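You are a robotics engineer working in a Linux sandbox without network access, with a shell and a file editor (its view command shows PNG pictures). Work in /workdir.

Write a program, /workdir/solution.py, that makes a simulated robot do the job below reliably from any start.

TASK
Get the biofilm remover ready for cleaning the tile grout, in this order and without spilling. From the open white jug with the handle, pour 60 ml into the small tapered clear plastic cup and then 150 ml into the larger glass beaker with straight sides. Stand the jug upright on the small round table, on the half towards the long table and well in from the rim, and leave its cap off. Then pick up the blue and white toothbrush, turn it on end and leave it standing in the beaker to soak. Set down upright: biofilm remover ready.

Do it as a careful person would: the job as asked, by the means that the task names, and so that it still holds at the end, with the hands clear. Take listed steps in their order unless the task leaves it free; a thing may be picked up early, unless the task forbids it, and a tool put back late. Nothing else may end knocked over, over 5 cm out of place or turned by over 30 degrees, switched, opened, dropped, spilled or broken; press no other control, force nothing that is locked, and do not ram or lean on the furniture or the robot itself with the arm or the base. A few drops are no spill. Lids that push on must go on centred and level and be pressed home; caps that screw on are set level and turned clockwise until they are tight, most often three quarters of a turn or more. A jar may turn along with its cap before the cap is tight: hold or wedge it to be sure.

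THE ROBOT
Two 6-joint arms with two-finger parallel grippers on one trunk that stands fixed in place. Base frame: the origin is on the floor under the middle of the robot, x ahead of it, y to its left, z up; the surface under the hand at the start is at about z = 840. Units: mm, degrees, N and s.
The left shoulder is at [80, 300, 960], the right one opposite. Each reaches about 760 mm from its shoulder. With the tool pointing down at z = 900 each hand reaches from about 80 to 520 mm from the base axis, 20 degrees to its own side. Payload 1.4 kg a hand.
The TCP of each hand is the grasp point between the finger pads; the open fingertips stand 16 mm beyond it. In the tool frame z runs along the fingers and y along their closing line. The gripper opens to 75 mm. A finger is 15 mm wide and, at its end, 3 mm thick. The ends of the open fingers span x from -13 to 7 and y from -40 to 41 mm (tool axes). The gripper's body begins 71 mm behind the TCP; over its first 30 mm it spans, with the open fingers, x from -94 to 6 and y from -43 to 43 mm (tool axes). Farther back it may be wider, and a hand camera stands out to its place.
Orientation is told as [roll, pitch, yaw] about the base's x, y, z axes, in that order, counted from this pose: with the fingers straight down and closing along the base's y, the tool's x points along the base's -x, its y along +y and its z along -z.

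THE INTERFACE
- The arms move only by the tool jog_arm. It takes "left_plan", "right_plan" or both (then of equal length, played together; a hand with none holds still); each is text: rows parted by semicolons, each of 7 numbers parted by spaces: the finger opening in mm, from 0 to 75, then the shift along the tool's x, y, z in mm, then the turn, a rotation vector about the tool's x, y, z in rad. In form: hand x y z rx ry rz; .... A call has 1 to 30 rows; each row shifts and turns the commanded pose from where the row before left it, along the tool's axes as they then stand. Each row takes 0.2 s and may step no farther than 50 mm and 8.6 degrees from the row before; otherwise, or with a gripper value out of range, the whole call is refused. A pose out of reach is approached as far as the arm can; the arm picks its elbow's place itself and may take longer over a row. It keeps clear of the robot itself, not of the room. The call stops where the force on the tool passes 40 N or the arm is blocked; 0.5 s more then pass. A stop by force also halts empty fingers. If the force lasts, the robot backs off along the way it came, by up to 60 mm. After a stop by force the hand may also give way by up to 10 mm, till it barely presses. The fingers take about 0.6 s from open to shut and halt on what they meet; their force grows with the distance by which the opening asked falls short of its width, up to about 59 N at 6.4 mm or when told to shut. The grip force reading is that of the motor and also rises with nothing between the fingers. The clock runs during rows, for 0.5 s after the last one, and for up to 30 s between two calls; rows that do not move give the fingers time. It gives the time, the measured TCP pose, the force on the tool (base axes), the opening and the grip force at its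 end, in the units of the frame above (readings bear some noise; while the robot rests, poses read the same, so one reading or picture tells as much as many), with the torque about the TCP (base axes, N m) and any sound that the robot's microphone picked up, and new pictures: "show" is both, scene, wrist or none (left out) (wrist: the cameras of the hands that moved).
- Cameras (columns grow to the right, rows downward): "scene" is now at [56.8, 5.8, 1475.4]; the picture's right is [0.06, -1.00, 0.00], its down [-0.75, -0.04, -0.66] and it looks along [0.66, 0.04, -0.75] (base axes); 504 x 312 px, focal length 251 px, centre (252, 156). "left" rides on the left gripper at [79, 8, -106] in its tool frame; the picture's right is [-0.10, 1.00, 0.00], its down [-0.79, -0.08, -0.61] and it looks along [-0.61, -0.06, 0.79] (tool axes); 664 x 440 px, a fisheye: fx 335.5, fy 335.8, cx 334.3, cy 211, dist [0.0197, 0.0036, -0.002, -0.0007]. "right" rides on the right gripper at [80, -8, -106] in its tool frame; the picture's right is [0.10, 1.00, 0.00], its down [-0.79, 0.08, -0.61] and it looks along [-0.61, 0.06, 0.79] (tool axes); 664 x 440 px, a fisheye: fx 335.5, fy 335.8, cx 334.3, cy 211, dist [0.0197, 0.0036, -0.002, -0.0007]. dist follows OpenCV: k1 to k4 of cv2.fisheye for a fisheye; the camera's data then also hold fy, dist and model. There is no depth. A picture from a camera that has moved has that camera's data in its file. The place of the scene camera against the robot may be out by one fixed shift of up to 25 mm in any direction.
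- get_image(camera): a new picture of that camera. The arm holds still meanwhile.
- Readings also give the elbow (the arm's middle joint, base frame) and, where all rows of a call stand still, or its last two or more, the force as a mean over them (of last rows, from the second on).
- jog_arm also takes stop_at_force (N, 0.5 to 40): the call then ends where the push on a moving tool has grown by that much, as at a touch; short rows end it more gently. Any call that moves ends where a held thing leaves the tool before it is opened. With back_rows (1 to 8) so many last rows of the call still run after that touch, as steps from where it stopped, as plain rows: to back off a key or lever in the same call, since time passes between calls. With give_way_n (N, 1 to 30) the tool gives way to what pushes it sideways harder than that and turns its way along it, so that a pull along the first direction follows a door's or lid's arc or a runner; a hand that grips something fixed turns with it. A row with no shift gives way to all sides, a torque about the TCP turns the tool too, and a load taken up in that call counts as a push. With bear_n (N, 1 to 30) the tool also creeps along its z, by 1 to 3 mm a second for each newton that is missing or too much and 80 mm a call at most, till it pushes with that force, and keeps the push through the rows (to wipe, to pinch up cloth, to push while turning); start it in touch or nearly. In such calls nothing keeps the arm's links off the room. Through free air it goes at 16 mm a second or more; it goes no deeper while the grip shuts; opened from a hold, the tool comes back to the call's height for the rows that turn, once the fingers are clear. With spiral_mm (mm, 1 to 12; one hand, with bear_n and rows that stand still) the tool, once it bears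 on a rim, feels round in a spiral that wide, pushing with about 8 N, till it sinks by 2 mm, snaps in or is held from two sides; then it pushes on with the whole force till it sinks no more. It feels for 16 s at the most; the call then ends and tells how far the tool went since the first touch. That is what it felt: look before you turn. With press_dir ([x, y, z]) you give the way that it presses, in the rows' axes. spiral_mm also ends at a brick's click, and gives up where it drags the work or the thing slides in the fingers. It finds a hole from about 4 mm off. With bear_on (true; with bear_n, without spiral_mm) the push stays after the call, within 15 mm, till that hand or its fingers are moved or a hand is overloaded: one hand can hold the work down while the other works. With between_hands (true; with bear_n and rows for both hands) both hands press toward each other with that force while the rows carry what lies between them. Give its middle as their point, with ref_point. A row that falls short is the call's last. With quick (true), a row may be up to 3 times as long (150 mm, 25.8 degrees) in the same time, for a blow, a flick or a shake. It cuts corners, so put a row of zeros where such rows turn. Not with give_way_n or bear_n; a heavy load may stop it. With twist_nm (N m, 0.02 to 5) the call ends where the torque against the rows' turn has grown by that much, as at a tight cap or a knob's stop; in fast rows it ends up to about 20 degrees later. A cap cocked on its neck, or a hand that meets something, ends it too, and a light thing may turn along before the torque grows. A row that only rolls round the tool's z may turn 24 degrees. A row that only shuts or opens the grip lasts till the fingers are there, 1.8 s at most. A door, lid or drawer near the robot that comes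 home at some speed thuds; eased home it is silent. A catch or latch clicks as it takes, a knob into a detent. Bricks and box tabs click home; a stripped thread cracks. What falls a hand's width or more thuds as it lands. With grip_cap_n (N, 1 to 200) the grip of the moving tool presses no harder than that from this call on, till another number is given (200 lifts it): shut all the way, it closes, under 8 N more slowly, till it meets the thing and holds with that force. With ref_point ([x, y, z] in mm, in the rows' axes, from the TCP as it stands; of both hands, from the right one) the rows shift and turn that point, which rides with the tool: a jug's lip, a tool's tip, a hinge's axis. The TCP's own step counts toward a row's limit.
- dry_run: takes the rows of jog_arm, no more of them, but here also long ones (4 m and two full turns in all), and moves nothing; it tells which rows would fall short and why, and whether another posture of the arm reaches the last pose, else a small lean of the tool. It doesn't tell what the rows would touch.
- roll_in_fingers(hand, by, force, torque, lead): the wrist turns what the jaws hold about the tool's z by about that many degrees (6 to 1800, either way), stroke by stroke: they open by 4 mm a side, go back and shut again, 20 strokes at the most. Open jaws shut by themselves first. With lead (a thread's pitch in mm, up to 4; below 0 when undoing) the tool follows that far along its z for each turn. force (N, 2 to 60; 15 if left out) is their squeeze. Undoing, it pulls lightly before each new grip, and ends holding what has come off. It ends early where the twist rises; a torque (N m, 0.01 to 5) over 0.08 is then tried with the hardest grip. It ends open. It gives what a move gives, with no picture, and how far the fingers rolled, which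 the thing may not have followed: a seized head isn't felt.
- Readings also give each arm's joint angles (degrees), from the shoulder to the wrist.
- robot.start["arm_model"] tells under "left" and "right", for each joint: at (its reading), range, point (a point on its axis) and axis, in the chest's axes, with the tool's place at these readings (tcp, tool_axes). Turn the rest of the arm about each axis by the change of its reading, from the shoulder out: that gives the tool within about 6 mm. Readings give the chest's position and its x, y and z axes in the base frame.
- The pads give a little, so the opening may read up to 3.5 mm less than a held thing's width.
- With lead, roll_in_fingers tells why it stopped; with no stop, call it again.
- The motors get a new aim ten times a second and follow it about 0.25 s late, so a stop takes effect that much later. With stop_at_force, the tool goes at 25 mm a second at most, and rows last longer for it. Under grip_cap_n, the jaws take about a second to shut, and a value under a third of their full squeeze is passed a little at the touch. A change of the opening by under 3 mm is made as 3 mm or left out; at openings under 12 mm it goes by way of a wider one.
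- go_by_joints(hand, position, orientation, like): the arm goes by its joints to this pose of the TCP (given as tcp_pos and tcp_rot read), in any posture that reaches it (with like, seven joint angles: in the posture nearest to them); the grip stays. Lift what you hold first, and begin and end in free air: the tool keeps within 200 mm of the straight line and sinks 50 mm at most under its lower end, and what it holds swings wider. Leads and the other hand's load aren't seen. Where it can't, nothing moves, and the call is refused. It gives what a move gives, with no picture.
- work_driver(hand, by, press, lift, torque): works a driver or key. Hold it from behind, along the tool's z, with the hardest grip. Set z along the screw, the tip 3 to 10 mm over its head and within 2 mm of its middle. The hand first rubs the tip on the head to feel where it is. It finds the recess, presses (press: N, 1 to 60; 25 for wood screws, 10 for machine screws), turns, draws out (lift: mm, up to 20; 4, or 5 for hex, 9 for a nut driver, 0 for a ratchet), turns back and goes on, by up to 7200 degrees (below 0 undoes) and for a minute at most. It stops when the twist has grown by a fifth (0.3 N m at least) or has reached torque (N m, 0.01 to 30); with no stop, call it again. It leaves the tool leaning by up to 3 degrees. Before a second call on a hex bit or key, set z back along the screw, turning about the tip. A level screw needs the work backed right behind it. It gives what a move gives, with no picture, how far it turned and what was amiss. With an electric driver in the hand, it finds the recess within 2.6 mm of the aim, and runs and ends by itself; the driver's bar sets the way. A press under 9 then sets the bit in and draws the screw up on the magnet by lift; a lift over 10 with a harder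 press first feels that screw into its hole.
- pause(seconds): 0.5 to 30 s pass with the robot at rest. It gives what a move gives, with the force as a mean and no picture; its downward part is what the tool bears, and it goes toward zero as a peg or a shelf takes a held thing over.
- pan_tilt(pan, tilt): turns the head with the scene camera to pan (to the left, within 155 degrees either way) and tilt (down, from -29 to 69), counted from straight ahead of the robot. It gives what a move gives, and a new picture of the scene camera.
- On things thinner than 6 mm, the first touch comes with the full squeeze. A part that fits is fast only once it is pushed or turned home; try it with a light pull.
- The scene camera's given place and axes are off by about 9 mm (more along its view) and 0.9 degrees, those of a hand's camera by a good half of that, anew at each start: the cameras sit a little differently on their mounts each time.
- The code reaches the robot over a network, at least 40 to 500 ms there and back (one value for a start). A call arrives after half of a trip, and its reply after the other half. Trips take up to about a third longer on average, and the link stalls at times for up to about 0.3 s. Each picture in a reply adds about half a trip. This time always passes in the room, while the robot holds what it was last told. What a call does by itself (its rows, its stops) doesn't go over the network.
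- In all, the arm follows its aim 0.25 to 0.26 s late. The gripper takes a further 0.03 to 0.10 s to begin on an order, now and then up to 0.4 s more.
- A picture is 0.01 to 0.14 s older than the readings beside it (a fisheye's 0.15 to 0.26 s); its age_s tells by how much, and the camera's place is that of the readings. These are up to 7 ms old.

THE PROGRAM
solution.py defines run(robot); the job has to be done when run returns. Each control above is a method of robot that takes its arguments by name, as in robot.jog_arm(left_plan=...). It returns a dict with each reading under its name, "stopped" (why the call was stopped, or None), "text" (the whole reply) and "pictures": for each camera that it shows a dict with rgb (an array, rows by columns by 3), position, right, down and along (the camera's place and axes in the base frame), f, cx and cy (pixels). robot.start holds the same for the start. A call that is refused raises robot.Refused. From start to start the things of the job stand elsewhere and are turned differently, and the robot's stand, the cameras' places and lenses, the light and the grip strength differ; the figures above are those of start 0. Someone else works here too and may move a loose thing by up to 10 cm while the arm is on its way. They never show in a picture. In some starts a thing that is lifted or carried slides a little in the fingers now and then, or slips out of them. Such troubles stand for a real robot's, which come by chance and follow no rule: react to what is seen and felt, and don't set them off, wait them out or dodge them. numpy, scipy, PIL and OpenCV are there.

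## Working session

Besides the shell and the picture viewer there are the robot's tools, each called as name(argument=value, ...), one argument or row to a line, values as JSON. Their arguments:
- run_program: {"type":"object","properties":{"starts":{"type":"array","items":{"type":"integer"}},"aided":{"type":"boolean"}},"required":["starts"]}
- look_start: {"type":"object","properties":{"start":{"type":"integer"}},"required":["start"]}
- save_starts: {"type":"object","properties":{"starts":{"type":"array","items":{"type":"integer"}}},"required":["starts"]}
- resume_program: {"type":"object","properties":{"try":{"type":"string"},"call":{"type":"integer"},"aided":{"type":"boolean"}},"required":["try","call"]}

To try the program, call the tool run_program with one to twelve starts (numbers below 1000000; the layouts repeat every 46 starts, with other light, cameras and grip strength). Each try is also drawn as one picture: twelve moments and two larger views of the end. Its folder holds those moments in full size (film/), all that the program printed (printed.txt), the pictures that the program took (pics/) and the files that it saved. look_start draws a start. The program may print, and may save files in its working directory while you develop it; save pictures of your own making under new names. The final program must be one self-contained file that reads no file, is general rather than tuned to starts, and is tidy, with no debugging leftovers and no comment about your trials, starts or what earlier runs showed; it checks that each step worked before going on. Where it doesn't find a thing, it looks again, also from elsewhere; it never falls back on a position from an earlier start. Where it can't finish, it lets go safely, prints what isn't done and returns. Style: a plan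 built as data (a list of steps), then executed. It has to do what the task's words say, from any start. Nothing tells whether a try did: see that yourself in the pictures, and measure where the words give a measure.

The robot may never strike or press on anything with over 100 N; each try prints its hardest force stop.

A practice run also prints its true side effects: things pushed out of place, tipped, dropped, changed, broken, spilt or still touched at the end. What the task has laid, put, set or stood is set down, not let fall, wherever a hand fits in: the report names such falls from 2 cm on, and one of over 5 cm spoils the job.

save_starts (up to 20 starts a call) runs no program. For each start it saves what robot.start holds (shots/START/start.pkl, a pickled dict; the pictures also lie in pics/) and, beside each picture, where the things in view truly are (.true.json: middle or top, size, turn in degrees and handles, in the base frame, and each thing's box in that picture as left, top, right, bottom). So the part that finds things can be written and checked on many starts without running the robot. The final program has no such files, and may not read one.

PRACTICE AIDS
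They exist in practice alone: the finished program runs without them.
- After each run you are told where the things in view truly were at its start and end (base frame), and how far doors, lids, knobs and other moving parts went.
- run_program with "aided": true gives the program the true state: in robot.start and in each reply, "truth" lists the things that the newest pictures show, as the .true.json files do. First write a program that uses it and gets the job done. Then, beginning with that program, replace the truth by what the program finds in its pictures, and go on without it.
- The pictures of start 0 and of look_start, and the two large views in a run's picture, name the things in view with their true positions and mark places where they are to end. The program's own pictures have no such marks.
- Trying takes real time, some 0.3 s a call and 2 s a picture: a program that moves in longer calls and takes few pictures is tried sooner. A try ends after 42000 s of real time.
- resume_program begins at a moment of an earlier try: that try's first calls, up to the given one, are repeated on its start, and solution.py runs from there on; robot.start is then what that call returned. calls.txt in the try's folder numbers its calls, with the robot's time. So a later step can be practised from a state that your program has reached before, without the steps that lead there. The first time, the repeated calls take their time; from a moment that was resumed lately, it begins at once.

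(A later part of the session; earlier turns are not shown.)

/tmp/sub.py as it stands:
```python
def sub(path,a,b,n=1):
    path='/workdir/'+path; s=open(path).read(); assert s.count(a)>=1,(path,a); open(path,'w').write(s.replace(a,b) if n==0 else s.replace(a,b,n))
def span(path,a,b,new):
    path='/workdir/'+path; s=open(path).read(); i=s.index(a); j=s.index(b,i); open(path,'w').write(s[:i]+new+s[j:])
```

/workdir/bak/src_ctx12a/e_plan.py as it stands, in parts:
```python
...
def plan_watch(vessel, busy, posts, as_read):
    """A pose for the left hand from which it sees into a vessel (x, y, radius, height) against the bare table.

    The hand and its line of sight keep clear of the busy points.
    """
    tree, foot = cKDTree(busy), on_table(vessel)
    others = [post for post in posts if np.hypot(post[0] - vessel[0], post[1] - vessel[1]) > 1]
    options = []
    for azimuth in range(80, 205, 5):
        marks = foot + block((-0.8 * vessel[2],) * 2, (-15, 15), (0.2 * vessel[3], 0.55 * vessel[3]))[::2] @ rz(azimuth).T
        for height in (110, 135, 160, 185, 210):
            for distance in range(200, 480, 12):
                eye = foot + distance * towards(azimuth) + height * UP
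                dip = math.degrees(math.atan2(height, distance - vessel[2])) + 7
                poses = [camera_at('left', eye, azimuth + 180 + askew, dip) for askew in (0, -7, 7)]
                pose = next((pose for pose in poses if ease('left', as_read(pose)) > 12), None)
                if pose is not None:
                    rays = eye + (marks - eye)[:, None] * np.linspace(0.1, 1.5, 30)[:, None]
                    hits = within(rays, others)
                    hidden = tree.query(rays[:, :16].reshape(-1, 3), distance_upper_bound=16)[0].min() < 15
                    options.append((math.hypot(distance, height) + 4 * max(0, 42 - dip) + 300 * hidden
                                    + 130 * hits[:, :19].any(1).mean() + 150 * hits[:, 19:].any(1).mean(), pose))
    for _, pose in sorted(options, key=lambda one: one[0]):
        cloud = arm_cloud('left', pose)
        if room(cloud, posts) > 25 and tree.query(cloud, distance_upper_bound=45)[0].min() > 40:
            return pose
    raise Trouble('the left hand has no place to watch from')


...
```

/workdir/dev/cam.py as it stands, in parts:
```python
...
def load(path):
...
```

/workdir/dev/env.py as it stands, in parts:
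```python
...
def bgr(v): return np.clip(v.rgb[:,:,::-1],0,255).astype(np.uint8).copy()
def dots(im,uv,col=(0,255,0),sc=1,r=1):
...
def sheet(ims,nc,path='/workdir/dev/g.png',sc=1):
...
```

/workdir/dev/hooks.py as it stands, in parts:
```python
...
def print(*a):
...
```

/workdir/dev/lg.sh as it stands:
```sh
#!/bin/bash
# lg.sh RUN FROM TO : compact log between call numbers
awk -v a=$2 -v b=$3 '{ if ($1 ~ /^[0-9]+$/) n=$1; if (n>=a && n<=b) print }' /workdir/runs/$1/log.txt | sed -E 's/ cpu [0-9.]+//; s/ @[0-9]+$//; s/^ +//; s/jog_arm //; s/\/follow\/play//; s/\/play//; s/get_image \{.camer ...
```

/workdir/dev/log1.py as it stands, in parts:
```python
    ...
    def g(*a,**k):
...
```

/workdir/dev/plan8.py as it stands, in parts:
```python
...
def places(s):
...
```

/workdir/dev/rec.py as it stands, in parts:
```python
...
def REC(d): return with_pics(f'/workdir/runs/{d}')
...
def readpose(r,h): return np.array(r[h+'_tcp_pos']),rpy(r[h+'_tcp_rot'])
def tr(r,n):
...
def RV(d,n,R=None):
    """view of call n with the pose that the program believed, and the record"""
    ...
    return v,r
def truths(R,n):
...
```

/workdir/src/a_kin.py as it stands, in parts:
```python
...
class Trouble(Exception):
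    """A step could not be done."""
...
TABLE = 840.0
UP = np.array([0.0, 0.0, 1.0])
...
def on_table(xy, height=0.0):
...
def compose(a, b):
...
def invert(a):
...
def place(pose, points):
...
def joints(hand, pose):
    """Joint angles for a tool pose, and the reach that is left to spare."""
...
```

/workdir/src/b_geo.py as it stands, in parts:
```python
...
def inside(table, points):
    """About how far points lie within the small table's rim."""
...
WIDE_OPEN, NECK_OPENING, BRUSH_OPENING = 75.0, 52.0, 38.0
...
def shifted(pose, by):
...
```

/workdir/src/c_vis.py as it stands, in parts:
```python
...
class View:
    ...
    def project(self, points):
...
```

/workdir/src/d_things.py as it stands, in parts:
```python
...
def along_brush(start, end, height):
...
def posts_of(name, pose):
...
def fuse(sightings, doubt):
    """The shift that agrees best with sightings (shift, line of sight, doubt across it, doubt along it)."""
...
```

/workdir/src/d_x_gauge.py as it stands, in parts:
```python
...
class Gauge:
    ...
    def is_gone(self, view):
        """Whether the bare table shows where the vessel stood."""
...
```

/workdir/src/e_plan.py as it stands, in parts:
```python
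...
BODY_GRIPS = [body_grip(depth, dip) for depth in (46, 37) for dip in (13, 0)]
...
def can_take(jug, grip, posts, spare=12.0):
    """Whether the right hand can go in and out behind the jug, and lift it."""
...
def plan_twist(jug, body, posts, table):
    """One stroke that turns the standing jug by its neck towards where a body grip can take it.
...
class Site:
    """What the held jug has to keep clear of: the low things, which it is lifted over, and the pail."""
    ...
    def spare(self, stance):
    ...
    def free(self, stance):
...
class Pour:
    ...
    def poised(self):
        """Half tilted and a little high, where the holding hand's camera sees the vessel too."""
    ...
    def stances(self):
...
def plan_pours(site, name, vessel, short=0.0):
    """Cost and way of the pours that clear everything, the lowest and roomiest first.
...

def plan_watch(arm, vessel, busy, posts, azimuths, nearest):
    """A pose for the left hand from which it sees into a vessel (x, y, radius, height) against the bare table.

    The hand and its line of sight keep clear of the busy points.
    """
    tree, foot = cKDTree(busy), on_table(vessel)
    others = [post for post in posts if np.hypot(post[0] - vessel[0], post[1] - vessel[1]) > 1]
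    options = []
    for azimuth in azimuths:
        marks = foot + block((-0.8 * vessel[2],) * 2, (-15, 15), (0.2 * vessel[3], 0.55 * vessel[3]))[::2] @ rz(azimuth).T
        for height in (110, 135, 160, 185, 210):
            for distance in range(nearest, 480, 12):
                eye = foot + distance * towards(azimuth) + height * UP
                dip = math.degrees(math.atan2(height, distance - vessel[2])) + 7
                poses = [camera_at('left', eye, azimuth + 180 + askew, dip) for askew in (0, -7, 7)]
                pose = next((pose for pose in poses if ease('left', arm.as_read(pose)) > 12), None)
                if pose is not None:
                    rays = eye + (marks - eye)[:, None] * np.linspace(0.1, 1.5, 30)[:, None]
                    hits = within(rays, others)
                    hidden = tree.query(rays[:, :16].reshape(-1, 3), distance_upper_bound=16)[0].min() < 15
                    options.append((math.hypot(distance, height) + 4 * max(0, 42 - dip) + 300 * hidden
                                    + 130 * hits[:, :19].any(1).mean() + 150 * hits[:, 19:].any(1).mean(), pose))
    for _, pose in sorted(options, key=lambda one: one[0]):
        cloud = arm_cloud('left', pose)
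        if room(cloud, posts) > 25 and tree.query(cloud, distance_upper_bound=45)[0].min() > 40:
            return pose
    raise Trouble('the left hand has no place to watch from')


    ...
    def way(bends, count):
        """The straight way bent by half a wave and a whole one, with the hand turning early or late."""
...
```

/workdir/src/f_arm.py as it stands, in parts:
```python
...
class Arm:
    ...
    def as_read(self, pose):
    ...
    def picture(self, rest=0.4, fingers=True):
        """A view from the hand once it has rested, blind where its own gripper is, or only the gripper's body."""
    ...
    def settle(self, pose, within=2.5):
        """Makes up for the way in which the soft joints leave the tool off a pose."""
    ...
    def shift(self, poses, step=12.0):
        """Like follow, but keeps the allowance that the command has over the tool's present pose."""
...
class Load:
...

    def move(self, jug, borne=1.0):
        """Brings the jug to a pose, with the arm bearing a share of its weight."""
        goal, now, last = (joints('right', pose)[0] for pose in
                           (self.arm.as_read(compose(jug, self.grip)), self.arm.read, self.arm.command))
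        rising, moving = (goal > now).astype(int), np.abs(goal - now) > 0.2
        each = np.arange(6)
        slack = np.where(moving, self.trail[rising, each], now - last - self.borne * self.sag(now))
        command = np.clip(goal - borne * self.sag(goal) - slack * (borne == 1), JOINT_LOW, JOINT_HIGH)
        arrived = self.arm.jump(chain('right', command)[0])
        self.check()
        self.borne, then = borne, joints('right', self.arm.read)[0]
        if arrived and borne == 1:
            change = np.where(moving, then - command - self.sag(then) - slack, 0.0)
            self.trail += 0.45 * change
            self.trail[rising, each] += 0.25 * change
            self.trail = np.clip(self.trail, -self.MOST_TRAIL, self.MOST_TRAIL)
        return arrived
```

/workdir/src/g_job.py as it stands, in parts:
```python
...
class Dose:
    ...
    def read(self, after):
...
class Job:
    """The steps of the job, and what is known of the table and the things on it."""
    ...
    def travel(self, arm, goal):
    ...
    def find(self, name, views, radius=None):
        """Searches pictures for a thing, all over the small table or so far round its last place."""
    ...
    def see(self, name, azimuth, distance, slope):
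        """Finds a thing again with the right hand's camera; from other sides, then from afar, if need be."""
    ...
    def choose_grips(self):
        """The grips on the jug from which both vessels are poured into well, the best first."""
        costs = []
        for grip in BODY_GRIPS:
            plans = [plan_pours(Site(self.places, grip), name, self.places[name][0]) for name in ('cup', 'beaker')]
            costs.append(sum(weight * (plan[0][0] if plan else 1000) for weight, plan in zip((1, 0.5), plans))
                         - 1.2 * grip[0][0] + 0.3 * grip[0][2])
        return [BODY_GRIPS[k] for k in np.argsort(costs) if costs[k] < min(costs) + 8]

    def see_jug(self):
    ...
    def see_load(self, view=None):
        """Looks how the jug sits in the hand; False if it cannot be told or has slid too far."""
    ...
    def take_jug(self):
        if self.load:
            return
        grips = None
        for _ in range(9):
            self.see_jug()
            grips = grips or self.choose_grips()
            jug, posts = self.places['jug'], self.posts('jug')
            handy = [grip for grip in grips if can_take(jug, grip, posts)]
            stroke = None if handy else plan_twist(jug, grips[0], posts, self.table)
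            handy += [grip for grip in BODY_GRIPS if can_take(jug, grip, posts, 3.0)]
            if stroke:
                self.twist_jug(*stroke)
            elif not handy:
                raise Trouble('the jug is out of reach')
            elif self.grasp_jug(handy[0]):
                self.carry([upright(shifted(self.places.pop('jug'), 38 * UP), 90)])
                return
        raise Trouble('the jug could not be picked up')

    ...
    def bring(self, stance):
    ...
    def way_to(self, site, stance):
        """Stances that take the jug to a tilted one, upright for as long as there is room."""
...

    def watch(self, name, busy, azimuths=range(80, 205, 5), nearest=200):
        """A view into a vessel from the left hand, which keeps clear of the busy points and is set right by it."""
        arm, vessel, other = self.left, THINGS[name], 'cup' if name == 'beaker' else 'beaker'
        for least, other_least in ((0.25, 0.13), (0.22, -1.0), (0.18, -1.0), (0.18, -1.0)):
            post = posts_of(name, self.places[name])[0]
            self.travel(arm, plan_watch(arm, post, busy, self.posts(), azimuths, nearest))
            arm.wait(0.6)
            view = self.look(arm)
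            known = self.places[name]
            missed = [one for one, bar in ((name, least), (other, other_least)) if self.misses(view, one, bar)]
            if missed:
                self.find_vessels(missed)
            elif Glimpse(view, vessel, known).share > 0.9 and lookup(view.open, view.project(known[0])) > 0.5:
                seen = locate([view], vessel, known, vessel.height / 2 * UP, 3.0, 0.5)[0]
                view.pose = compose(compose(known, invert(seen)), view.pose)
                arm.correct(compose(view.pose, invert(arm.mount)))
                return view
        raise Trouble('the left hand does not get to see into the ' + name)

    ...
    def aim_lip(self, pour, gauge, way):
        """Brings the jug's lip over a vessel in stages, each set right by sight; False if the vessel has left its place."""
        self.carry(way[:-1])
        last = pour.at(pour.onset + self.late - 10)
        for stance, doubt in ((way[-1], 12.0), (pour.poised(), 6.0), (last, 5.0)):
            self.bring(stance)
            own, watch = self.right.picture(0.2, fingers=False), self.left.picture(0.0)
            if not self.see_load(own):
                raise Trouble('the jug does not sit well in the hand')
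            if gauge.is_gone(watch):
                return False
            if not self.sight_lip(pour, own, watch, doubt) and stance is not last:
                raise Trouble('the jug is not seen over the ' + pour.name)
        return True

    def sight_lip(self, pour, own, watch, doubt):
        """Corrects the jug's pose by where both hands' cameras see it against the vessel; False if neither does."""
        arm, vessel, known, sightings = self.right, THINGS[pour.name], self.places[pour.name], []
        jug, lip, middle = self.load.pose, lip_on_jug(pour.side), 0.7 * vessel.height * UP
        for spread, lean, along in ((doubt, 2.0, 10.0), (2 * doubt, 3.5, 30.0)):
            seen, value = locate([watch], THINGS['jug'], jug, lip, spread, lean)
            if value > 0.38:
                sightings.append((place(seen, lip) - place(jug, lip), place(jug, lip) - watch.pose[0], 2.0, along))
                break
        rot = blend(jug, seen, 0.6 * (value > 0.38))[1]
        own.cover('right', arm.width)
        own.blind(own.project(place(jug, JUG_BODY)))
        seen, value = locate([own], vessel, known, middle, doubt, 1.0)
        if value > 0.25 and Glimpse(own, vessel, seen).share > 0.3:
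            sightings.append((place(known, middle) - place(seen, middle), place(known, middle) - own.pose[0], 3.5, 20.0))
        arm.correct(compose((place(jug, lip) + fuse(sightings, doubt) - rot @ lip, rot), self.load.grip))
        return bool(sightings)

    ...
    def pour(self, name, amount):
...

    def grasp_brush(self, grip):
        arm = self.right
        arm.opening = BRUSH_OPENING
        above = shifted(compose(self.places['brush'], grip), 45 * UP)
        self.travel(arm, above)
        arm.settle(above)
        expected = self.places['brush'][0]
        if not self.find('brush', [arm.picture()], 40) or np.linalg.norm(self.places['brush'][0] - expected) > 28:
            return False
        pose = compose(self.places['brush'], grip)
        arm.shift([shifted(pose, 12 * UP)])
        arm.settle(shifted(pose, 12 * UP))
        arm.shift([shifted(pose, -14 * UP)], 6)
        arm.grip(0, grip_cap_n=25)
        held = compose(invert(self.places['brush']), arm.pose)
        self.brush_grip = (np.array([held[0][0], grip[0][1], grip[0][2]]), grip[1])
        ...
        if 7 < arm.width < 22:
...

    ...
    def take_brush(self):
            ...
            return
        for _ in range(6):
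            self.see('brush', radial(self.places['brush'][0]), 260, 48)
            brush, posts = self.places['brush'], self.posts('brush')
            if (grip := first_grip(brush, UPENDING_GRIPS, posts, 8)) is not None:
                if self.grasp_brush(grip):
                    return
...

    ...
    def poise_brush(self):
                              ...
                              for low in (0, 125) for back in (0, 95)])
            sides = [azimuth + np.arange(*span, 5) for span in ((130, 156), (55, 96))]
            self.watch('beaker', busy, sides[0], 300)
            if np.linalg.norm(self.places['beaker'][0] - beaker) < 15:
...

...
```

```bash
cd /workdir; dev/lg.sh 030_start85 76 92 170 | grep -v nudge; echo; dev/lg.sh 030_start85 132 145 210 | grep -v "nudge\|misses"
```

```text
76 t=137.6 left travel/steer [472.2, 5.7, 1001.0] w 75.0 
77 IMG left survey/look_at/look/picture
. register 0.85 2.56 turn [-3.7 0.5 1.8] shift [-14.6 -0.1 -0.3]
78 t=143.0 left travel/steer [315.9, 381.0, 1027.2] w 75.0 
. search beaker 0.40 err [-14.6 5.5] 
. find beaker True err [-14.6 5.5] 
. search cup 0.19 err [-11.4 8.9] 
. find cup True err [-11.4 8.9] 
79 t=150.0 right travel/steer [484.3, -127.2, 1016.9] w 75.0 
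80 IMG right see/look_at/look/picture
. register 0.99 2.96 turn [2.7 -3.2 0.5] shift [-25. -0. 2.2]
. search jug 0.96 err [10.3 -0.3] 1
. find jug True err [10.3 -0.2] 1
81 t=162.9 right travel/steer [535.2, -125.5, 968.0] w 75.0 
82 t=163.7 right follow/steer [534.9, -126.0, 971.7] w 75.0 
83 IMG right grasp_jug/g/close_look/picture
. locate jug 0.63 moved [11.3 2.7 -3.7] turn [-0.6 1.1 0. ]
. close_look True offset [-11.8 -2.9 8.7]
84 t=165.9 right follow/steer [567.8, -114.1, 949.4] w 75.0 
85 t=166.7 right settle/steer [571.1, -113.9, 943.9] w 75.0 
86 IMG right grasp_jug/g/close_look/picture
. locate jug 0.73 moved [-2.2 -0.4 -1.2] turn [0.5 -1. 0.6]
. close_look True offset [-9.8 -2.2 10.4]
87 t=169.1 right follow/steer [642.9, -85.4, 947.6] w 75.0 
88 t=170.5 right grasp_jug/grip [642.9, -84.1, 948.3] w 61.2 
89 IMG right grasp_jug/g/see_load/picture
. locate jug 0.76 moved [-2.4 2. 0.5] turn [-0.5 0.6 -0.3]
. see_load True grip [-16. -2.8 109.8] pivot [0.2 12.3 0.3]
90 t=171.9 go_by_joints right _move2/move/jump [643.9, -88.9, 967.4] w 61.2 
91 IMG right carry/g/see_load/picture
. locate jug 0.76 moved [-0.1 -0.4 -0.3] turn [0.2 -1. -0.6]
. see_load True grip [-15.8 -2.5 110. ] pivot [0.3 13.2 0.9]
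## TROUBLE there is no way to pour into the cup
92 t=173.7 left travel/steer [293.0, 383.7, 1027.9] w 75.0 

132 t=252.5 left travel/steer [595.4, 122.9, 1041.8] w 75.0 
133 t=253.7 pause right g/watch/wait [655.6, -100.6, 988.9] w 60.1 
134 IMG left g/watch/look/picture
. register 0.98 1.84 turn [-3.9 0. 0.4] shift [8.9 -2.6 -1.4]
. locate cup 0.63 moved [-3.1 3.1 3.6] turn 
. watch ## WATCH cup az 135 dist 343 high 210
. prepare ## PLAN cup side 70 heading -3 lip z 112 onset 69.1 grip [-14.1 -0.3 122.7]
135 t=256.4 go_by_joints right _move2/move/jump [654.2, -101.4, 997.5] w 60.1 
136 IMG right carry/g/see_load/picture
. locate jug 0.72 moved [0.1 0.2 -2.6] turn [-0.1 0.1 0.3]
. see_load True grip [-14.3 -0.4 125.2] pivot [0.3 1.2 -0.2]
137 t=258.0 go_by_joints right _move2/move/jump [678.2, -94.9, 1017.8] w 60.1 
138 IMG right carry/g/see_load/picture
. locate jug 0.69 moved [-0.5 -0.5 -1.1] turn [-0.1 -0.4 -0.2]
. see_load True grip [-13.8 -0.4 126.5] pivot [0.4 1.5 0.1]
139 t=259.9 go_by_joints right _move2/move/jump [692.0, -76.8, 958.0] w 60.1 
140 IMG right attempt/pour/aim_lip/picture
141 IMG left attempt/pour/aim_lip/picture
. locate jug 0.71 moved [-0.1 -1. -0.7] turn [-0.2 -0.1 -0.3]
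. see_load True grip [-14.2 -0.3 127.7] pivot [0.4 1.3 0.5]
. is_gone False -0.009
. locate jug 0.37 moved [14.1 -2.3 33.6] turn [0.4 -3.5 0.9]
. locate jug 0.47 moved [16.9 -0.7 43. ] turn [2.6 -3.8 -1.8]
. locate cup 0.00 moved [0. 0. 0.] turn 
. fuse [16. -0.2 42. ] from [array([16.9, -0.7, 43. ])]
. sight_lip ## LIP cup true lip-vessel [4.8 -2.9 162.3] believed-true [3.3 -1.9 0.6] tilt 47.9 true 45.3 turn err [-2.7 0.4 1.8]
142 t=262.5 go_by_joints right _move2/move/jump [691.7, -67.9, 974.2] w 60.1 
143 IMG right attempt/pour/aim_lip/picture
144 IMG left attempt/pour/aim_lip/picture
. locate jug 0.80 moved [-1.6 -3.9 -5.1] turn [0. -1.1 0.8]
. see_load True grip [-13.7 -0.3 134.3] pivot [0.4 2.7 0.6]
. is_gone False -0.006
. locate jug 0.14 moved [3. 4.1 -5.1] turn [-0.6 0. -1.1]
. locate jug 0.23 moved [25.3 8.4 -4.4] turn [-2.3 -3.7 -0.6]
. locate cup 0.12 moved [-0.3 -0. -9.8] turn 
. fuse [0. 0. 0.] from []
. sight_lip ## LIP cup true lip-vessel [-23.1 -7.8 149.3] believed-true [21.9 7.9 69. ] tilt 39.3 true 43.5 turn err [2. -6.4 2.1]
## TROUBLE the jug is not seen over the cup
145 t=265.1 go_by_joints right _move2/move/jump [690.1, -70.5, 972.2] w 60.1 
```

```bash
cd /workdir; cat > /tmp/a.py <<'E'
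exec(open('/workdir/dev/rec.py').read()); exec(open('/workdir/src/g_job.py').read())
import pickle,types
R=pickle.load(open('/workdir/runs/030_start85/rec.pkl','rb')); g=lambda n:[x for x in R if x['n']==n][0]
r=g(92); P=r['places']; print({k:v[0].round() for k,v in P.items()})
for grip in BODY_GRIPS+[r['grip']]:
    print(grip[0].round(),[(round(p[0][0]) if p else None,len(p)) for p in [plan_pours(Site(P,grip),n,P[n][0]) for n in('cup','beaker')]])
site=Site(P,r['grip']); j=Job.__new__(Job); rd=readpose(g(90),'right'); fx=r['fix']['right']
j.load=types.SimpleNamespace(pose=compose((rd[0]+fx[0],rd[1]@fx[1]),invert(r['grip'])),grip=r['grip'])
for c,p in plan_pours(site,'cup',P['cup'][0])[:20]:
    s=p.poised(); print(round(c),p.side,round(p.heading),'spare poised %.0f'%site.spare(s),'free %.0f'%site.free(s),[round(site.spare(x)) for x in p.stances()],j.way_to(site,s) is not None)
jug=g(81)['places']['jug']; posts=[q for n,p in g(81)['places'].items() if n!='jug' for q in posts_of(n,p)]
print([can_take(jug,gr,posts) for gr in BODY_GRIPS],[can_take(jug,gr,posts,3) for gr in BODY_GRIPS],plan_twist(jug,BODY_GRIPS[1],posts,r['table']) is not None)
E
python3 /tmp/a.py
```

```text
{'pail': array([ 837., -206.,  840.]), 'brush': array([525., -51., 840.]), 'cap': array([ 598., -293.,  840.]), 'beaker': array([629.,  34., 840.]), 'cup': array([767., -22., 840.])}
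[-18.   0. 110.] [(311, 2), (122, 275)]
[-18.   0. 122.] [(180, 8), (122, 332)]
[-26.   0. 110.] [(284, 1), (122, 275)]
[-26.   0. 122.] [(166, 8), (122, 332)]
[-16.  -2. 110.] [(None, 0), (122, 263)]
[np.True_, np.False_, np.True_, np.False_] [np.True_, np.True_, np.True_, np.True_] False
```

```bash
cd /workdir; cat dev/env.py | cut -c1-200 | head -30; sed -n 155,210p src/d_things.py; sed -n 212,330p src/d_things.py
```

```text
import sys,glob,time,json,pickle,os; sys.path.insert(0,'/workdir/dev')
exec(''.join(open(f).read() for f in sorted(glob.glob('/workdir/src/[a-f]_*.py'))))
from cam import load; from lay import layout
def V(path,opening=75):
    v=View(load(path))
    for h in ('left','right'):
        if path.endswith(h+'.png'): v.cover(h,opening)
    return v
def bgr(v): return np.clip(v.rgb[:,:,::-1],0,255).astype(np.uint8).copy()
def dots(im,uv,col=(0,255,0),sc=1,r=1):
    for p in np.reshape(uv,(-1,2)):
        if np.abs(p).max()<5000: cv2.circle(im,(int((p[0]+.5)*sc*16),int((p[1]+.5)*sc*16)),int(r*16),col,-1,cv2.LINE_AA,4)
def sheet(ims,nc,path='/workdir/dev/g.png',sc=1):
    h=max(i.shape[0] for i in ims); w=max(i.shape[1] for i in ims)
    ims=[cv2.copyMakeBorder(i,0,h-i.shape[0],0,w-i.shape[1],0) for i in ims]
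    while len(ims)%nc: ims.append(ims[0]*0)
    g=np.vstack([np.hstack(ims[i:i+nc]) for i in range(0,len(ims),nc)])
    cv2.imwrite(path,g if sc==1 else cv2.resize(g,None,fx=sc,fy=sc,interpolation=cv2.INTER_AREA))
np.set_printoptions(precision=1,suppress=True,linewidth=170)
def along_brush(start, end, height):
    return block((start, end), (0, 0), (height, height), 4)[::4]


class Brush(Thing):
    """The toothbrush's frame lies on the table under its middle, with x towards the head."""
    round, coloured, posts, sure, weight = False, True, [(x, 11, 17) for x in range(-85, 86, 17)], 1.15, 0.35
    shaft = np.vstack([tube([(-88, 0, 4.5), (-10, 0, 4.5)], 6.3), tube([(10, 0, 3.5), (60, 0, 3.5)], 3.8)])

    def outline(self, eye):
        return flanks(self.shaft, eye)[0]

    def marks(self, eye):
        white = np.vstack([along_brush(-92, -76, 7), along_brush(3, 19, 7)])
        return [('blue', along_brush(-71, -2, 7), 1.2), ('blue', white, -0.6), ('red', along_brush(25, 90, 7), -0.3),
                ('blue', block((-60, -10), (-17, 17), (2, 2), 40), -0.8)]


class HeldBrush(Thing):
    """The toothbrush as it hangs from the fingers, which hide the middle of its blue grip."""
    round, coloured, sure = False, True, 0.9
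    shaft = np.vstack([tube([(a, 0, r), (b, 0, r)], r, 5.0) for a, b, r in ((-22, -2, 5.0), (2, 28, 3.8), (28, 66, 2.9))])

    def outline(self, eye):
        return flanks(self.shaft, eye)[0]

    def marks(self, eye):
        aside = 13 * unit(np.cross([1, 0, 0], eye))
        return [('blue', along_brush(-22, -3, 4.5), 0.7), ('blue', along_brush(-68, -55, 4.5), 0.3),
                ('blue', along_brush(3, 22, 3.5), -0.6), ('red', along_brush(30, 90, 3), -0.3),
                ('blue', np.vstack([along_brush(-22, -3, 4.5) + side * aside for side in (-1, 1)]), -0.5)]


class Glimpse(Thing):
    """As much of a thing as a picture would show, were the thing at a pose; `share` is how much that is."""

    def __init__(self, view, thing, pose):
        eye = place(invert(pose), view.pose[0])
        outline = thing.outline(eye)
        shown = lookup(view.open, view.project(place(pose, outline[:, :3]))) > 0.9
        self.shown, self.share = outline[shown], shown.mean()
        self.colours = thing.marks(eye) if thing.coloured else []

    def outline(self, eye):
        return self.shown

    def marks(self, eye):
        return self.colours


THINGS = {'pail': Pail(), 'jug': Jug(), 'brush': Brush(), 'cap': Cap(),
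          'beaker': Vessel(34.5, 35.5, 95.0, 1.5, 2.0), 'cup': Vessel(22.0, 29.5, 68.0, 0.8, 1.5)}


def posts_of(name, pose):
    return [(*place(pose, [x, 0, 0])[:2], radius, height) for x, radius, height in THINGS[name].posts]

# ---------------------------------------------------------------- finding things

def likeness(view, thing, positions, rotations, sigma, alike=False):
    """How well a picture shows a thing in each of many poses; `alike` if the poses differ only a little."""
    eyes = np.einsum('nji,nj->ni', rotations, view.pose[0] - positions)
    sides = np.zeros(len(eyes)) if alike else np.round(np.arctan2(eyes[:, 1], eyes[:, 0]) * 5)
    origins, axes = (positions - view.pose[0]) @ view.pose[1], rotations.transpose(0, 2, 1) @ view.pose[1]
    origins, axes, scores = origins.astype(np.float32), axes.astype(np.float32), np.zeros(len(eyes))
    for side in np.unique(sides):
        chosen = np.nonzero(sides == side)[0]
        eye = np.median(eyes[chosen], axis=0)
        outline, marks = thing.outline(eye).astype(np.float32), thing.marks(eye)
        for part in np.array_split(chosen, len(chosen) // 3000 + 1):
            if len(outline):
                points = origins[part, None] + outline[:, :3] @ axes[part]
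                uv = view.pixels(points)
                way = unit(view.pixels(points + outline[:, 3:] @ axes[part]) - uv)
                edges = lookup(view.edges(sigma), uv)
                scores[part] += np.mean(edges[..., 0] * (way[..., 1] ** 2 - way[..., 0] ** 2)
                                        - edges[..., 1] * 2 * way[..., 0] * way[..., 1], axis=1)
            for colour, points, weight in marks:
                uv = view.pixels(origins[part, None] + points.astype(np.float32) @ axes[part])
                scores[part] += weight * np.mean(lookup(view.field(colour), uv) * lookup(view.open, uv), axis=1)
    return scores


def standing(sets):
    """Poses on the table from rows of x, y and heading."""
    return np.c_[sets[:, :2], np.full(len(sets), TABLE)], turn(sets[:, 2:3] * UP)


def sharpness(view, position, step):
    """The blur of the edges, in pixels, that suits a search in steps of so many mm."""
    pixels = 0.45 * step * view.focal[0] / np.linalg.norm(position - view.pose[0])
    return min((1.0, 1.5, 2.2, 3.2, 4.5), key=lambda sigma: abs(sigma - pixels))


def search(views, thing, spots, headings, step):
    """The pose on the table, from among spots and headings, that the pictures show best, and its score."""
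    middle = on_table(spots.mean(0))

    def score(sets, step, alike=False):
        total = 0.0
        for view in views:
            if thing.round:
                off = view.pose[0][:2] - sets[:, :2]
                sets = np.c_[sets[:, :2], np.degrees(np.arctan2(off[:, 1], off[:, 0]))]
            total = total + likeness(view, thing, *standing(sets), sharpness(view, middle, step), alike)
        return total / len(views)

    sets = np.vstack([np.c_[spots[:, :2], np.full(len(spots), heading)] for heading in headings])
    scores, found = score(sets, step), []
    for _ in range(5):
        best = sets[np.argmax(scores)]
        scores[(np.hypot(*(sets - best)[:, :2].T) < 2.5 * step) & (np.abs(wrap(sets[:, 2] - best[2])) < 35)] = -9
        best = refine(lambda s: score(s, step, True), best, (step / 2, step / 2, 6), 3, 80)[0]
        found.append(refine(lambda s: score(s, 0, True), best, (step / 4, step / 4, 3), 5, 80))
    best, value = max(found, key=lambda one: one[1])
    return (on_table(best), rz(best[2])), value


def locate(views, thing, pose, point, doubt, lean):
    """The pose near a given one that the pictures show best, and its score.

    A point of the thing may be off by `doubt` along the thing's axes, and the thing turned about it by `lean`.
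    """
    spread = np.r_[np.broadcast_to(doubt, 3), np.broadcast_to(lean, 3)]
    glimpses = [Glimpse(view, thing, pose) for view in views]
    if min(len(glimpse.shown) for glimpse in glimpses) < 12:
        return pose, 0.0

    def poses(sets):
        turns = turn(sets[:, 3:])
        return place(pose, point + sets[:, :3] - turns @ point), pose[1] @ turns

    def score(sets, step):
        fits = [likeness(view, glimpse, *poses(sets), sharpness(view, place(pose, point), step), True)
                for view, glimpse in zip(views, glimpses)]
        return np.mean(fits, axis=0) - 0.006 * np.square(sets / spread).sum(1)

    step, found = spread[:3].max() / 2, []
    sets = np.random.default_rng(0).standard_normal((2500, 6)) * spread * [1.3, 1.3, 1.3, 0.7, 0.7, 0.7]
    scores = score(sets, step)
    for _ in range(5):
        best = sets[np.argmax(scores)]
        scores[np.linalg.norm((sets - best)[:, :3], axis=1) < 1.5 * step] = -9
        best = refine(lambda s: score(s, step), best, spread / 2.5, 4, 120)[0]
        found.append(refine(lambda s: score(s, 0), best, spread / 6, 7, 120))
    best = max(found, key=lambda one: one[1])[0]
    glimpses = [Glimpse(view, thing, [part[0] for part in poses(best[None])]) for view in views]
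    best, value = refine(lambda s: score(s, 0), best, spread / 10, 6, 120)
    return tuple(part[0] for part in poses(best[None])), value


def nudge(view, thing, pose, doubt):
    """The pose on the table, a few mm from a given one, that a picture shows best, and its score."""
    def score(sets, step):
        far = np.square((sets[:, :2] - pose[0][:2]) / doubt).sum(1)
        return likeness(view, thing, *standing(sets), sharpness(view, pose[0], step), True) - 0.006 * far

    best = np.r_[pose[0][:2], heading_of(pose)]
    for step, spread in ((doubt, doubt), (0, doubt / 3)):
        best, value = refine(lambda s: score(s, step), best, (spread, spread, 0.01 if thing.round else spread / 2), 4, 96)
    return (on_table(best), rz(best[2])), value


def fuse(sightings, doubt):
    """The shift that agrees best with sightings (shift, line of sight, doubt across it, doubt along it)."""
    weight, total = np.eye(3) / doubt ** 2, np.zeros(3)
    for shift, sight, across, along in sightings:
        deep = np.outer(unit(sight), unit(sight))
        one = (np.eye(3) - deep) / across ** 2 + deep / along ** 2
        weight, total = weight + one, total + one @ shift
    return np.linalg.solve(weight, total)


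def in_sight(view, name, places):
    """The share of a thing that lies in a picture and is not hidden by the jug or the pail."""
```

```bash
cd /workdir; cat > dev/t_bclose.py <<'E'
exec(open('/workdir/dev/rec.py').read())
import sys
ims=[]
for a in sys.argv[1:]:
    d,n=a.split(':'); n=int(n); R=REC(d); v,r=RV(d,n,R); T=truths(R,n); nxt=[x for x in R if x['n']==n+1][0]
    im=bgr(v)
    for pose,col in((r['places']['brush'],(0,255,255)),(nxt['places']['brush'],(0,255,0))):
        dots(im,v.project(place(pose,along_brush(-95,95,5))),col,1,1); dots(im,v.project(place(pose,[[-71,0,7],[-2,0,7],[95,0,5]])),col,1,4)
    cv2.putText(im,a,(5,20),0,.6,(255,255,255),2); ims.append(im)
sheet(ims,2)
E
python3 dev/t_bclose.py 030_start70:119 030_start91:112 029_start38:41 030_start69:$(grep "grasp_brush/picture" runs/030_start69/log.txt | head -1 | awk '{print $1}')
```

```text
(no output)
```

View /workdir/dev/g.png

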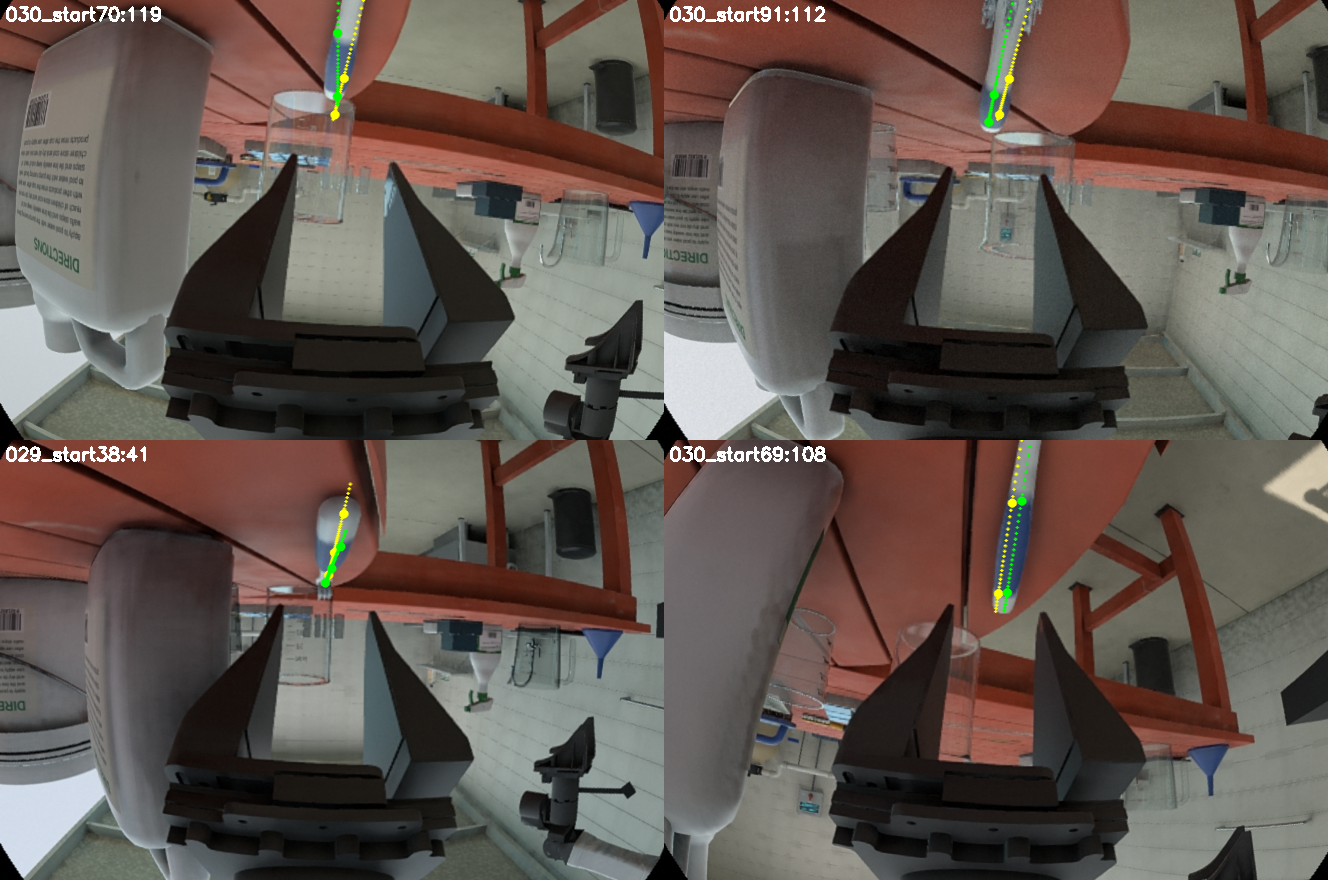

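```bash
cd /workdir; cat > dev/t_drop.py <<'E'
exec(open('/workdir/dev/rec.py').read())
import sys,pickle
for f in sum((sorted(glob.glob(f'/workdir/runs/{p}/rec.pkl')) for p in sys.argv[1:]),[]):
    R=pickle.load(open(f,'rb'))
    for i,r in enumerate(R):
        if 'held thing left' in str(r.get('stopped')):
            bs=[tr(x,'brush') for x in R[i-2:i+12] if tr(x,'brush')]
            print(f.split('/')[-2],r['n'],'t %.1f'%r['time_s'],'/'.join(r['stack'][-5:-2]),r['stopped'][:22],'tcp',r['right_tcp_pos'],'brush',bs[0]['centre'] if bs else None,'->',bs[-1]['centre'] if bs else None,'inside %.0f'%inside(r['table'],np.array(r['right_tcp_pos'])), 'grip',r['brush_grip'] and r['brush_grip'][0].round(), 'w',R[i-1].get('right_width'), R[i-1].get('right_finger_force'))
E
python3 dev/t_drop.py '02[6-9]*' '030*' | cut -c1-260; for s in 82 86 88; do grep "##" runs/030_start$s/log.txt | grep -v "LIP\|WATCH\|PLAN" | cut -c1-60 | tr '\n' ';'; echo; done
```

```text
026_start26 265 t 344.2 take_brush/lay_brush/travel stopped in row 22 (rig tcp [492.4, -272.2, 909.6] brush [509.0, -76.0, 848.0] -> [460.0, -218.0, 848.0] inside 109 grip [-31.  -0.  17.] w 14.5 23.6
027_start6 176 t 201.2 take_brush/lay_brush/travel stopped in row 6 (righ tcp [450.8, -136.7, 917.4] brush [548.0, -82.0, 848.0] -> [324.0, -241.0, 8.0] inside -10 grip [-27.  -0.  17.] w 13.3 24.9
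030_start50 173 t 393.8 g/watch/travel stopped in row 1 (righ tcp [521.7, -369.4, 901.0] brush [539.0, -332.0, 848.0] -> [531.0, -343.0, 848.0] inside 98 grip [-30.  -0.  18.] w 9.4 0.1
030_start82 130 t 202.4 lay_brush/carry_brush/follow stopped in row 6 (righ tcp [521.3, -172.9, 898.3] brush [565.0, -121.0, 848.0] -> [528.0, -152.0, 848.0] inside 52 grip [-24.   0.  17.] w 10.8 23.7
030_start82 166 t 309.4 poise_brush/carry_brush/follow stopped in row 8 (righ tcp [566.4, -348.9, 925.2] brush [523.0, -344.0, 881.0] -> [572.0, -330.0, 848.0] inside 143 grip [-31.  -0.  18.] w None None
030_start86 139 t 250.4 poise_brush/carry_brush/follow stopped in row 11 (rig tcp [518.0, -243.2, 974.6] brush [470.0, -256.0, 891.0] -> [514.0, -241.0, 848.0] inside 141 grip [-32.  -0.  18.] w None None
030_start86 157 t 297.1 take_brush/grasp_brush/follow stopped in row 5 (righ tcp [526.3, -270.3, 902.9] brush [514.0, -241.0, 848.0] -> [513.0, -243.0, 848.0] inside 130 grip [-31.  -0.  16.] w 14.3 21.7
030_start88 44 t 92.6 _br2/bring/_move2 stopped (right hand):  tcp [688.5, -141.3, 1069.2] brush [561.0, -184.0, 848.0] -> [561.0, -184.0, 848.0] inside 155 grip None w None None
030_start91 118 t 200.9 lay_brush/carry_brush/follow stopped in row 5 (righ tcp [499.6, -70.0, 924.1] brush [558.0, -49.0, 848.0] -> [346.0, 3.0, 5.0] inside 16 grip [-2. -0. 15.] w 14.3 22.5
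## survey () @0;## take_jug () @66;## pour ('cup', 60.0) @242;## pour ('beaker', 150.0) @381;## stand_jug () @505;## take_brush () @564;## DROPPED @684;## soak_brush () @919;## DROPPED @971;## park () @1210;## END @1225;
## survey () @0;## take_jug () @75;## pour ('cup', 60.0) @166;## pour ('beaker', 150.0) @331;## stand_jug () @475;## take_brush () @549;## soak_brush () @746;## DROPPED @837;## DROPPED @932;## park () @1145;## END @1161;
## survey () @0;## take_jug () @66;## pour ('cup', 60.0) @245;## DROPPED @296;## DROPPED @495;## pour ('beaker', 150.0) @755;## stand_jug () @871;## take_brush () @937;## soak_brush () @1068;## park () @1215;## END @1227;
```

```bash
cd /workdir; cat > /tmp/e2.py <<'E'
exec(open('/tmp/sub.py').read())
# 1. loaded moves in short legs
span('src/f_arm.py','    def move(self, jug, borne=1.0):','        rising, moving','''    def move(self, jug, borne=1.0):
        """Brings the jug to a pose, with the arm bearing a share of its weight; in short legs, as long ones make it swing."""
        start, goal = (joints('right', pose)[0] for pose in (self.arm.read, self.arm.as_read(compose(jug, self.grip))))
        legs = int(np.abs(goal - start)[1:4].max() / 20) + 1
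        return all(self.turn_joints(q, borne) for q in np.linspace(start, goal, legs + 1)[1:])

    def turn_joints(self, goal, borne):
        now, last = (joints('right', pose)[0] for pose in (self.arm.read, self.arm.command))
''')
# 2. a second look at the lip
span('src/g_job.py','        for stance, doubt in ((way[-1], 12.0)','    def sight_lip(','''        for stance, doubt in ((way[-1], 12.0), (pour.poised(), 6.0), (last, 5.0)):
            for times in (1.0, 1.5):
                self.bring(stance)
                own, watch = self.right.picture(0.2, fingers=False), self.left.picture(0.0)
                if not self.see_load(own):
                    raise Trouble('the jug does not sit well in the hand')
                if gauge.is_gone(watch):
                    return False
                if self.sight_lip(pour, own, watch, times * doubt) or stance is last:
                    break
            else:
                raise Trouble('the jug is not seen over the ' + pour.name)
        return True

''')
# 3. grips ranked
sub('src/g_job.py','''        """The grips on the jug from which both vessels are poured into well, the best first."""''',
 '''        """The grips on the jug from which both vessels are poured into well, and all of them; the best first."""''')
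sub('src/g_job.py','''        return [BODY_GRIPS[k] for k in np.argsort(costs) if costs[k] < min(costs) + 8]
''','''        ranked = [BODY_GRIPS[k] for k in np.argsort(costs)]
        return ranked[:sum(cost < min(costs) + 8 for cost in costs)], ranked
''')
span('src/g_job.py','        grips = None\n        for _ in range(9):','            if stroke:','''        grips = None
        for _ in range(9):
            self.see_jug()
            good, ranked = grips = grips or self.choose_grips()
            jug, posts = self.places['jug'], self.posts('jug')
            handy = [grip for grip in good if can_take(jug, grip, posts)]
            stroke = None if handy else plan_twist(jug, good[0], posts, self.table)
            handy += [grip for grip in ranked if can_take(jug, grip, posts, 3.0)]
''')
# 4. watching from a favourite side
sub('src/e_plan.py','def plan_watch(arm, vessel, busy, posts, azimuths, nearest):','def plan_watch(arm, vessel, busy, posts, side, nearest):')
sub('src/e_plan.py','''    The hand and its line of sight keep clear of the busy points.
''','''    The hand and its line of sight keep clear of the busy points; it lies near a side (an azimuth) if one is given.
''')
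sub('src/e_plan.py','''    for azimuth in azimuths:
        marks''','''    for azimuth in range(80, 205, 5):
        astray = 0.0 if side is None else max(0.0, abs(azimuth - side) - 12)
        marks''')
sub('src/e_plan.py','''math.hypot(distance, height) + 4 * max(0, 42 - dip) + 300 * hidden''','''math.hypot(distance, height) + 4 * max(0, 42 - dip) + 300 * hidden + 8 * astray''')
sub('src/g_job.py','def watch(self, name, busy, azimuths=range(80, 205, 5), nearest=200):','def watch(self, name, busy, side=None, nearest=200):')
sub('src/g_job.py','self.posts(), azimuths, nearest))','self.posts(), side, nearest))')
sub('src/g_job.py','''            sides = [azimuth + np.arange(*span, 5) for span in ((130, 156), (55, 96))]
''','''            sides = azimuth + 143, azimuth + 78
''')
# 5. close look at the brush
span('src/g_job.py','    def grasp_brush(self, grip):','        arm.shift([shifted(pose, 12 * UP)])','''    def aim_at_brush(self, point, most):
        """Sets the toothbrush's place right by a look from just above a point of it; False if that is off by too much.

        The camera looks along the toothbrush, so the picture tells little about how far away it is.
        """
        known, view = place(self.places['brush'], point), self.right.picture()
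        if not self.find('brush', [view], 40):
            return False
        seen = self.places['brush']
        miss = fuse([(place(seen, point) - known, known - view.pose[0], 2.0, 22.0)], 12.0)
        self.places['brush'] = on_table(known + miss - seen[1] @ point), seen[1]
        return np.linalg.norm(miss) < most

    def grasp_brush(self, grip, most):
        arm = self.right
        arm.opening = BRUSH_OPENING
        above = shifted(compose(self.places['brush'], grip), 45 * UP)
        self.travel(arm, above)
        arm.settle(above)
        if not self.aim_at_brush(on_table(grip[0]) - TABLE * UP, most):
            return False
        pose = compose(self.places['brush'], grip)
''')
sub('src/g_job.py','on_table(grip[0]) - TABLE * UP','grip[0] * [1, 0, 0]')
sub('src/g_job.py','''        for _ in range(6):
            self.see('brush',''','''        for most in range(24, 60, 6):
            self.see('brush',''')
sub('src/g_job.py','if self.grasp_brush(grip):','if self.grasp_brush(grip, most):',0)
E
python3 /tmp/e2.py; grep -n "def take_brush" -A18 src/g_job.py; cat dev/mock2.py | cut -c1-220
```

```text
517:    def take_brush(self):
518-        if self.brush_grip is not None:
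519-            return
520-        for most in range(24, 60, 6):
521-            self.see('brush', radial(self.places['brush'][0]), 260, 48)
522-            brush, posts = self.places['brush'], self.posts('brush')
523-            if (grip := first_grip(brush, UPENDING_GRIPS, posts, 8)) is not None:
524-                if self.grasp_brush(grip, most):
525-                    return
526-            elif (grip := first_grip(brush, MOVING_GRIPS, posts, 10)) is not None:
527-                if self.grasp_brush(grip, most):
528-                    self.lay_brush()
529-            elif first_grip(brush, UPENDING_GRIPS + MOVING_GRIPS, self.posts('brush', 'jug'), 10) is not None:
530-                self.stand_jug()
531-            else:
532-                raise Trouble('the toothbrush is out of reach')
533-        raise Trouble('the toothbrush could not be picked up')
534-
535-    def sight_brush(self, views):
"""kinematic stand-in with things attached to the hand; catches exceptions and endless loops"""
import sys,pickle,json,copy,importlib.util,os,glob
sys.path.insert(0,'/workdir/dev')
exec(open('/workdir/src/a_kin.py').read())
def rpy(r): return rz(r[2])@ry(r[1])@rx(r[0])@FINGERS_DOWN
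class Refused(Exception): pass
class Mock:
    Refused=Refused
    def __init__(s,st):
        s.start=pickle.load(open(f'/workdir/shots/{st}/start.pkl','rb')); th={}
        for c in ['scene','left','right']:
            for t in json.load(open(f'/workdir/shots/{st}/pics/000_{c}.true.json'))['things']: th.setdefault(t['name'],t)
        b=th['lab beaker']['centre']; th.setdefault('jug cap',dict(name='jug cap',centre=[b[0]-27,b[1]-329,851],yaw=0,tilt=0))
        s.start['truth']=list(th.values()); s.d=copy.deepcopy(s.start); s.th={t['name']:t for t in s.d['truth']}; s.held=None; s.path=[]; s.keep=[]; s.table=(on_table(b)+[72,-228,0],rz(45))
        s.cmd={h:(np.array(s.d[h+'_tcp_pos']),rpy(s.d[h+'_tcp_rot'])) for h in('left','right')}; s.open={'left':75,'right':75}
        s.P={n:(np.array(s.th[n]['centre']),rz(s.th[n]['yaw'])) for n in('biofilm remover jug','toothbrush')}
    def out(s,cam=None):
        for h in s.cmd:
            p=s.cmd[h]; w=s.open[h]
            if h=='right':
                if w<5 and not s.held:
                    n=min(s.P,key=lambda n:np.linalg.norm(s.P[n][0]-p[0])-60*(n[0]=='b')*(p[0][2]>900)+200*(n[0]=='b')*(p[0][2]<900)); s.held=(n,compose(invert(p),s.P[n]),14 if n[0]=='t' else 34 if p[0][2]>1000 else 60)
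                if w>=5: s.held=None
                if s.held:
                    n,rel,w=s.held
                    if w==60:
                        q0=q=joints(h,p)[0]
                        for _ in range(6): q=q0+9*give(h,q,place(rel,[0,0,-43]))
                        lo,hi=0,1
                        for k in np.linspace(1,0,41):
                            p=chain(h,q0+k*(q-q0))[0]
                            if place(compose(p,rel),[0,0,-98])[2]>839: break
                    c,R=s.P[n]=compose(p,rel)
                    s.th[n].update(centre=list(c),handles=[list(c+R@[28.5,0,84])],yaw=bearing(R[:,0]),tilt=math.degrees(math.acos(min(1,R[2,2]))))
            s.d[h+'_tcp_pos']=[round(float(x),1) for x in p[0]]; s.d[h+'_tcp_rot']=angles_of(p[1]); s.d[h+'_width']=w; s.d[h+'_finger_force']=59*bool(s.held)
        s.d['time_s']+=1; r=dict(s.d); r['stopped']=None; r['pictures']={}
        if cam:
            pic=dict(s.start['pictures'][cam])
            if cam!='scene':
                t0=(np.array(s.start[cam+'_tcp_pos']),rpy(s.start[cam+'_tcp_rot'])); t=(np.array(s.d[cam+'_tcp_pos']),rpy(s.d[cam+'_tcp_rot']))
                c=compose(t,compose(invert(t0),(np.array(pic['position']),np.array([pic['right'],pic['down'],pic['along']]).T)))
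                pic.update(position=c[0],right=c[1][:,0],down=c[1][:,1],along=c[1][:,2],rgb=np.full_like(pic['rgb'],90))
            r['pictures'][cam]=pic
        return r
    def jog_arm(s,left_plan=None,right_plan=None,**k):
        for h,pl in (('left',left_plan),('right',right_plan)):
            if not pl: continue
            rows=pl.split(';'); assert len(rows)<=30
            for row in rows:
                v=np.array(row.split(),float); assert np.linalg.norm(v[1:4])<=50 and np.linalg.norm(v[4:])<=0.1501,row
                s.cmd[h]=compose(s.cmd[h],(v[1:4],turn(np.degrees(v[4:])))); s.open[h]=v[0]
                if h=='right' and s.held and s.held[0][0]=='t': s.path.append((id(s.held),compose(s.cmd[h],s.held[1])[0])); s.keep.append(s.held)
                if ease(h,s.cmd[h])<-1: print('MOCK out of reach',h,s.cmd[h][0].round(),joints(h,s.cmd[h]))
        return s.out('left' if k.get('show') else None)
    def go_by_joints(s,hand,position,orientation,**k):
        s.cmd[hand]=(np.array(position),rpy(orientation)); return s.out()
    def pause(s,**k): return s.out()
    def get_image(s,camera): return {k:v for k,v in s.out(camera).items() if k in('stopped','truth','pictures')}
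    def pan_tilt(s,**k): return s.out('scene')
if __name__=='__main__':
  for st in sys.argv[1:]:
    os.makedirs('/tmp/mock'+st,exist_ok=True); os.chdir('/tmp/mock'+st)
    sp=importlib.util.spec_from_file_location('sol','/workdir/solution.py'); m=importlib.util.module_from_spec(sp); sp.loader.exec_module(m)
    mk=Mock(int(st)); m.run(mk); t=open('log.txt').read(); ids=list(dict.fromkeys(i for i,_ in mk.path)); txt=''
    for i in ids:
        P=np.array([p for j,p in mk.path if j==i]); P=P[np.r_[True,np.linalg.norm(np.diff(P,axis=0),axis=1)>9]]; txt+=' | '+' '.join('%d'%x for x in m.inside(mk.table,P)[::2])+' h%d'%(P[:,2].max()-840)
    print(st,txt,t[t.index('## EXC'):][-700:] if '## EXC' in t else 'OK '+t.split('\n')[-3][:4])
```

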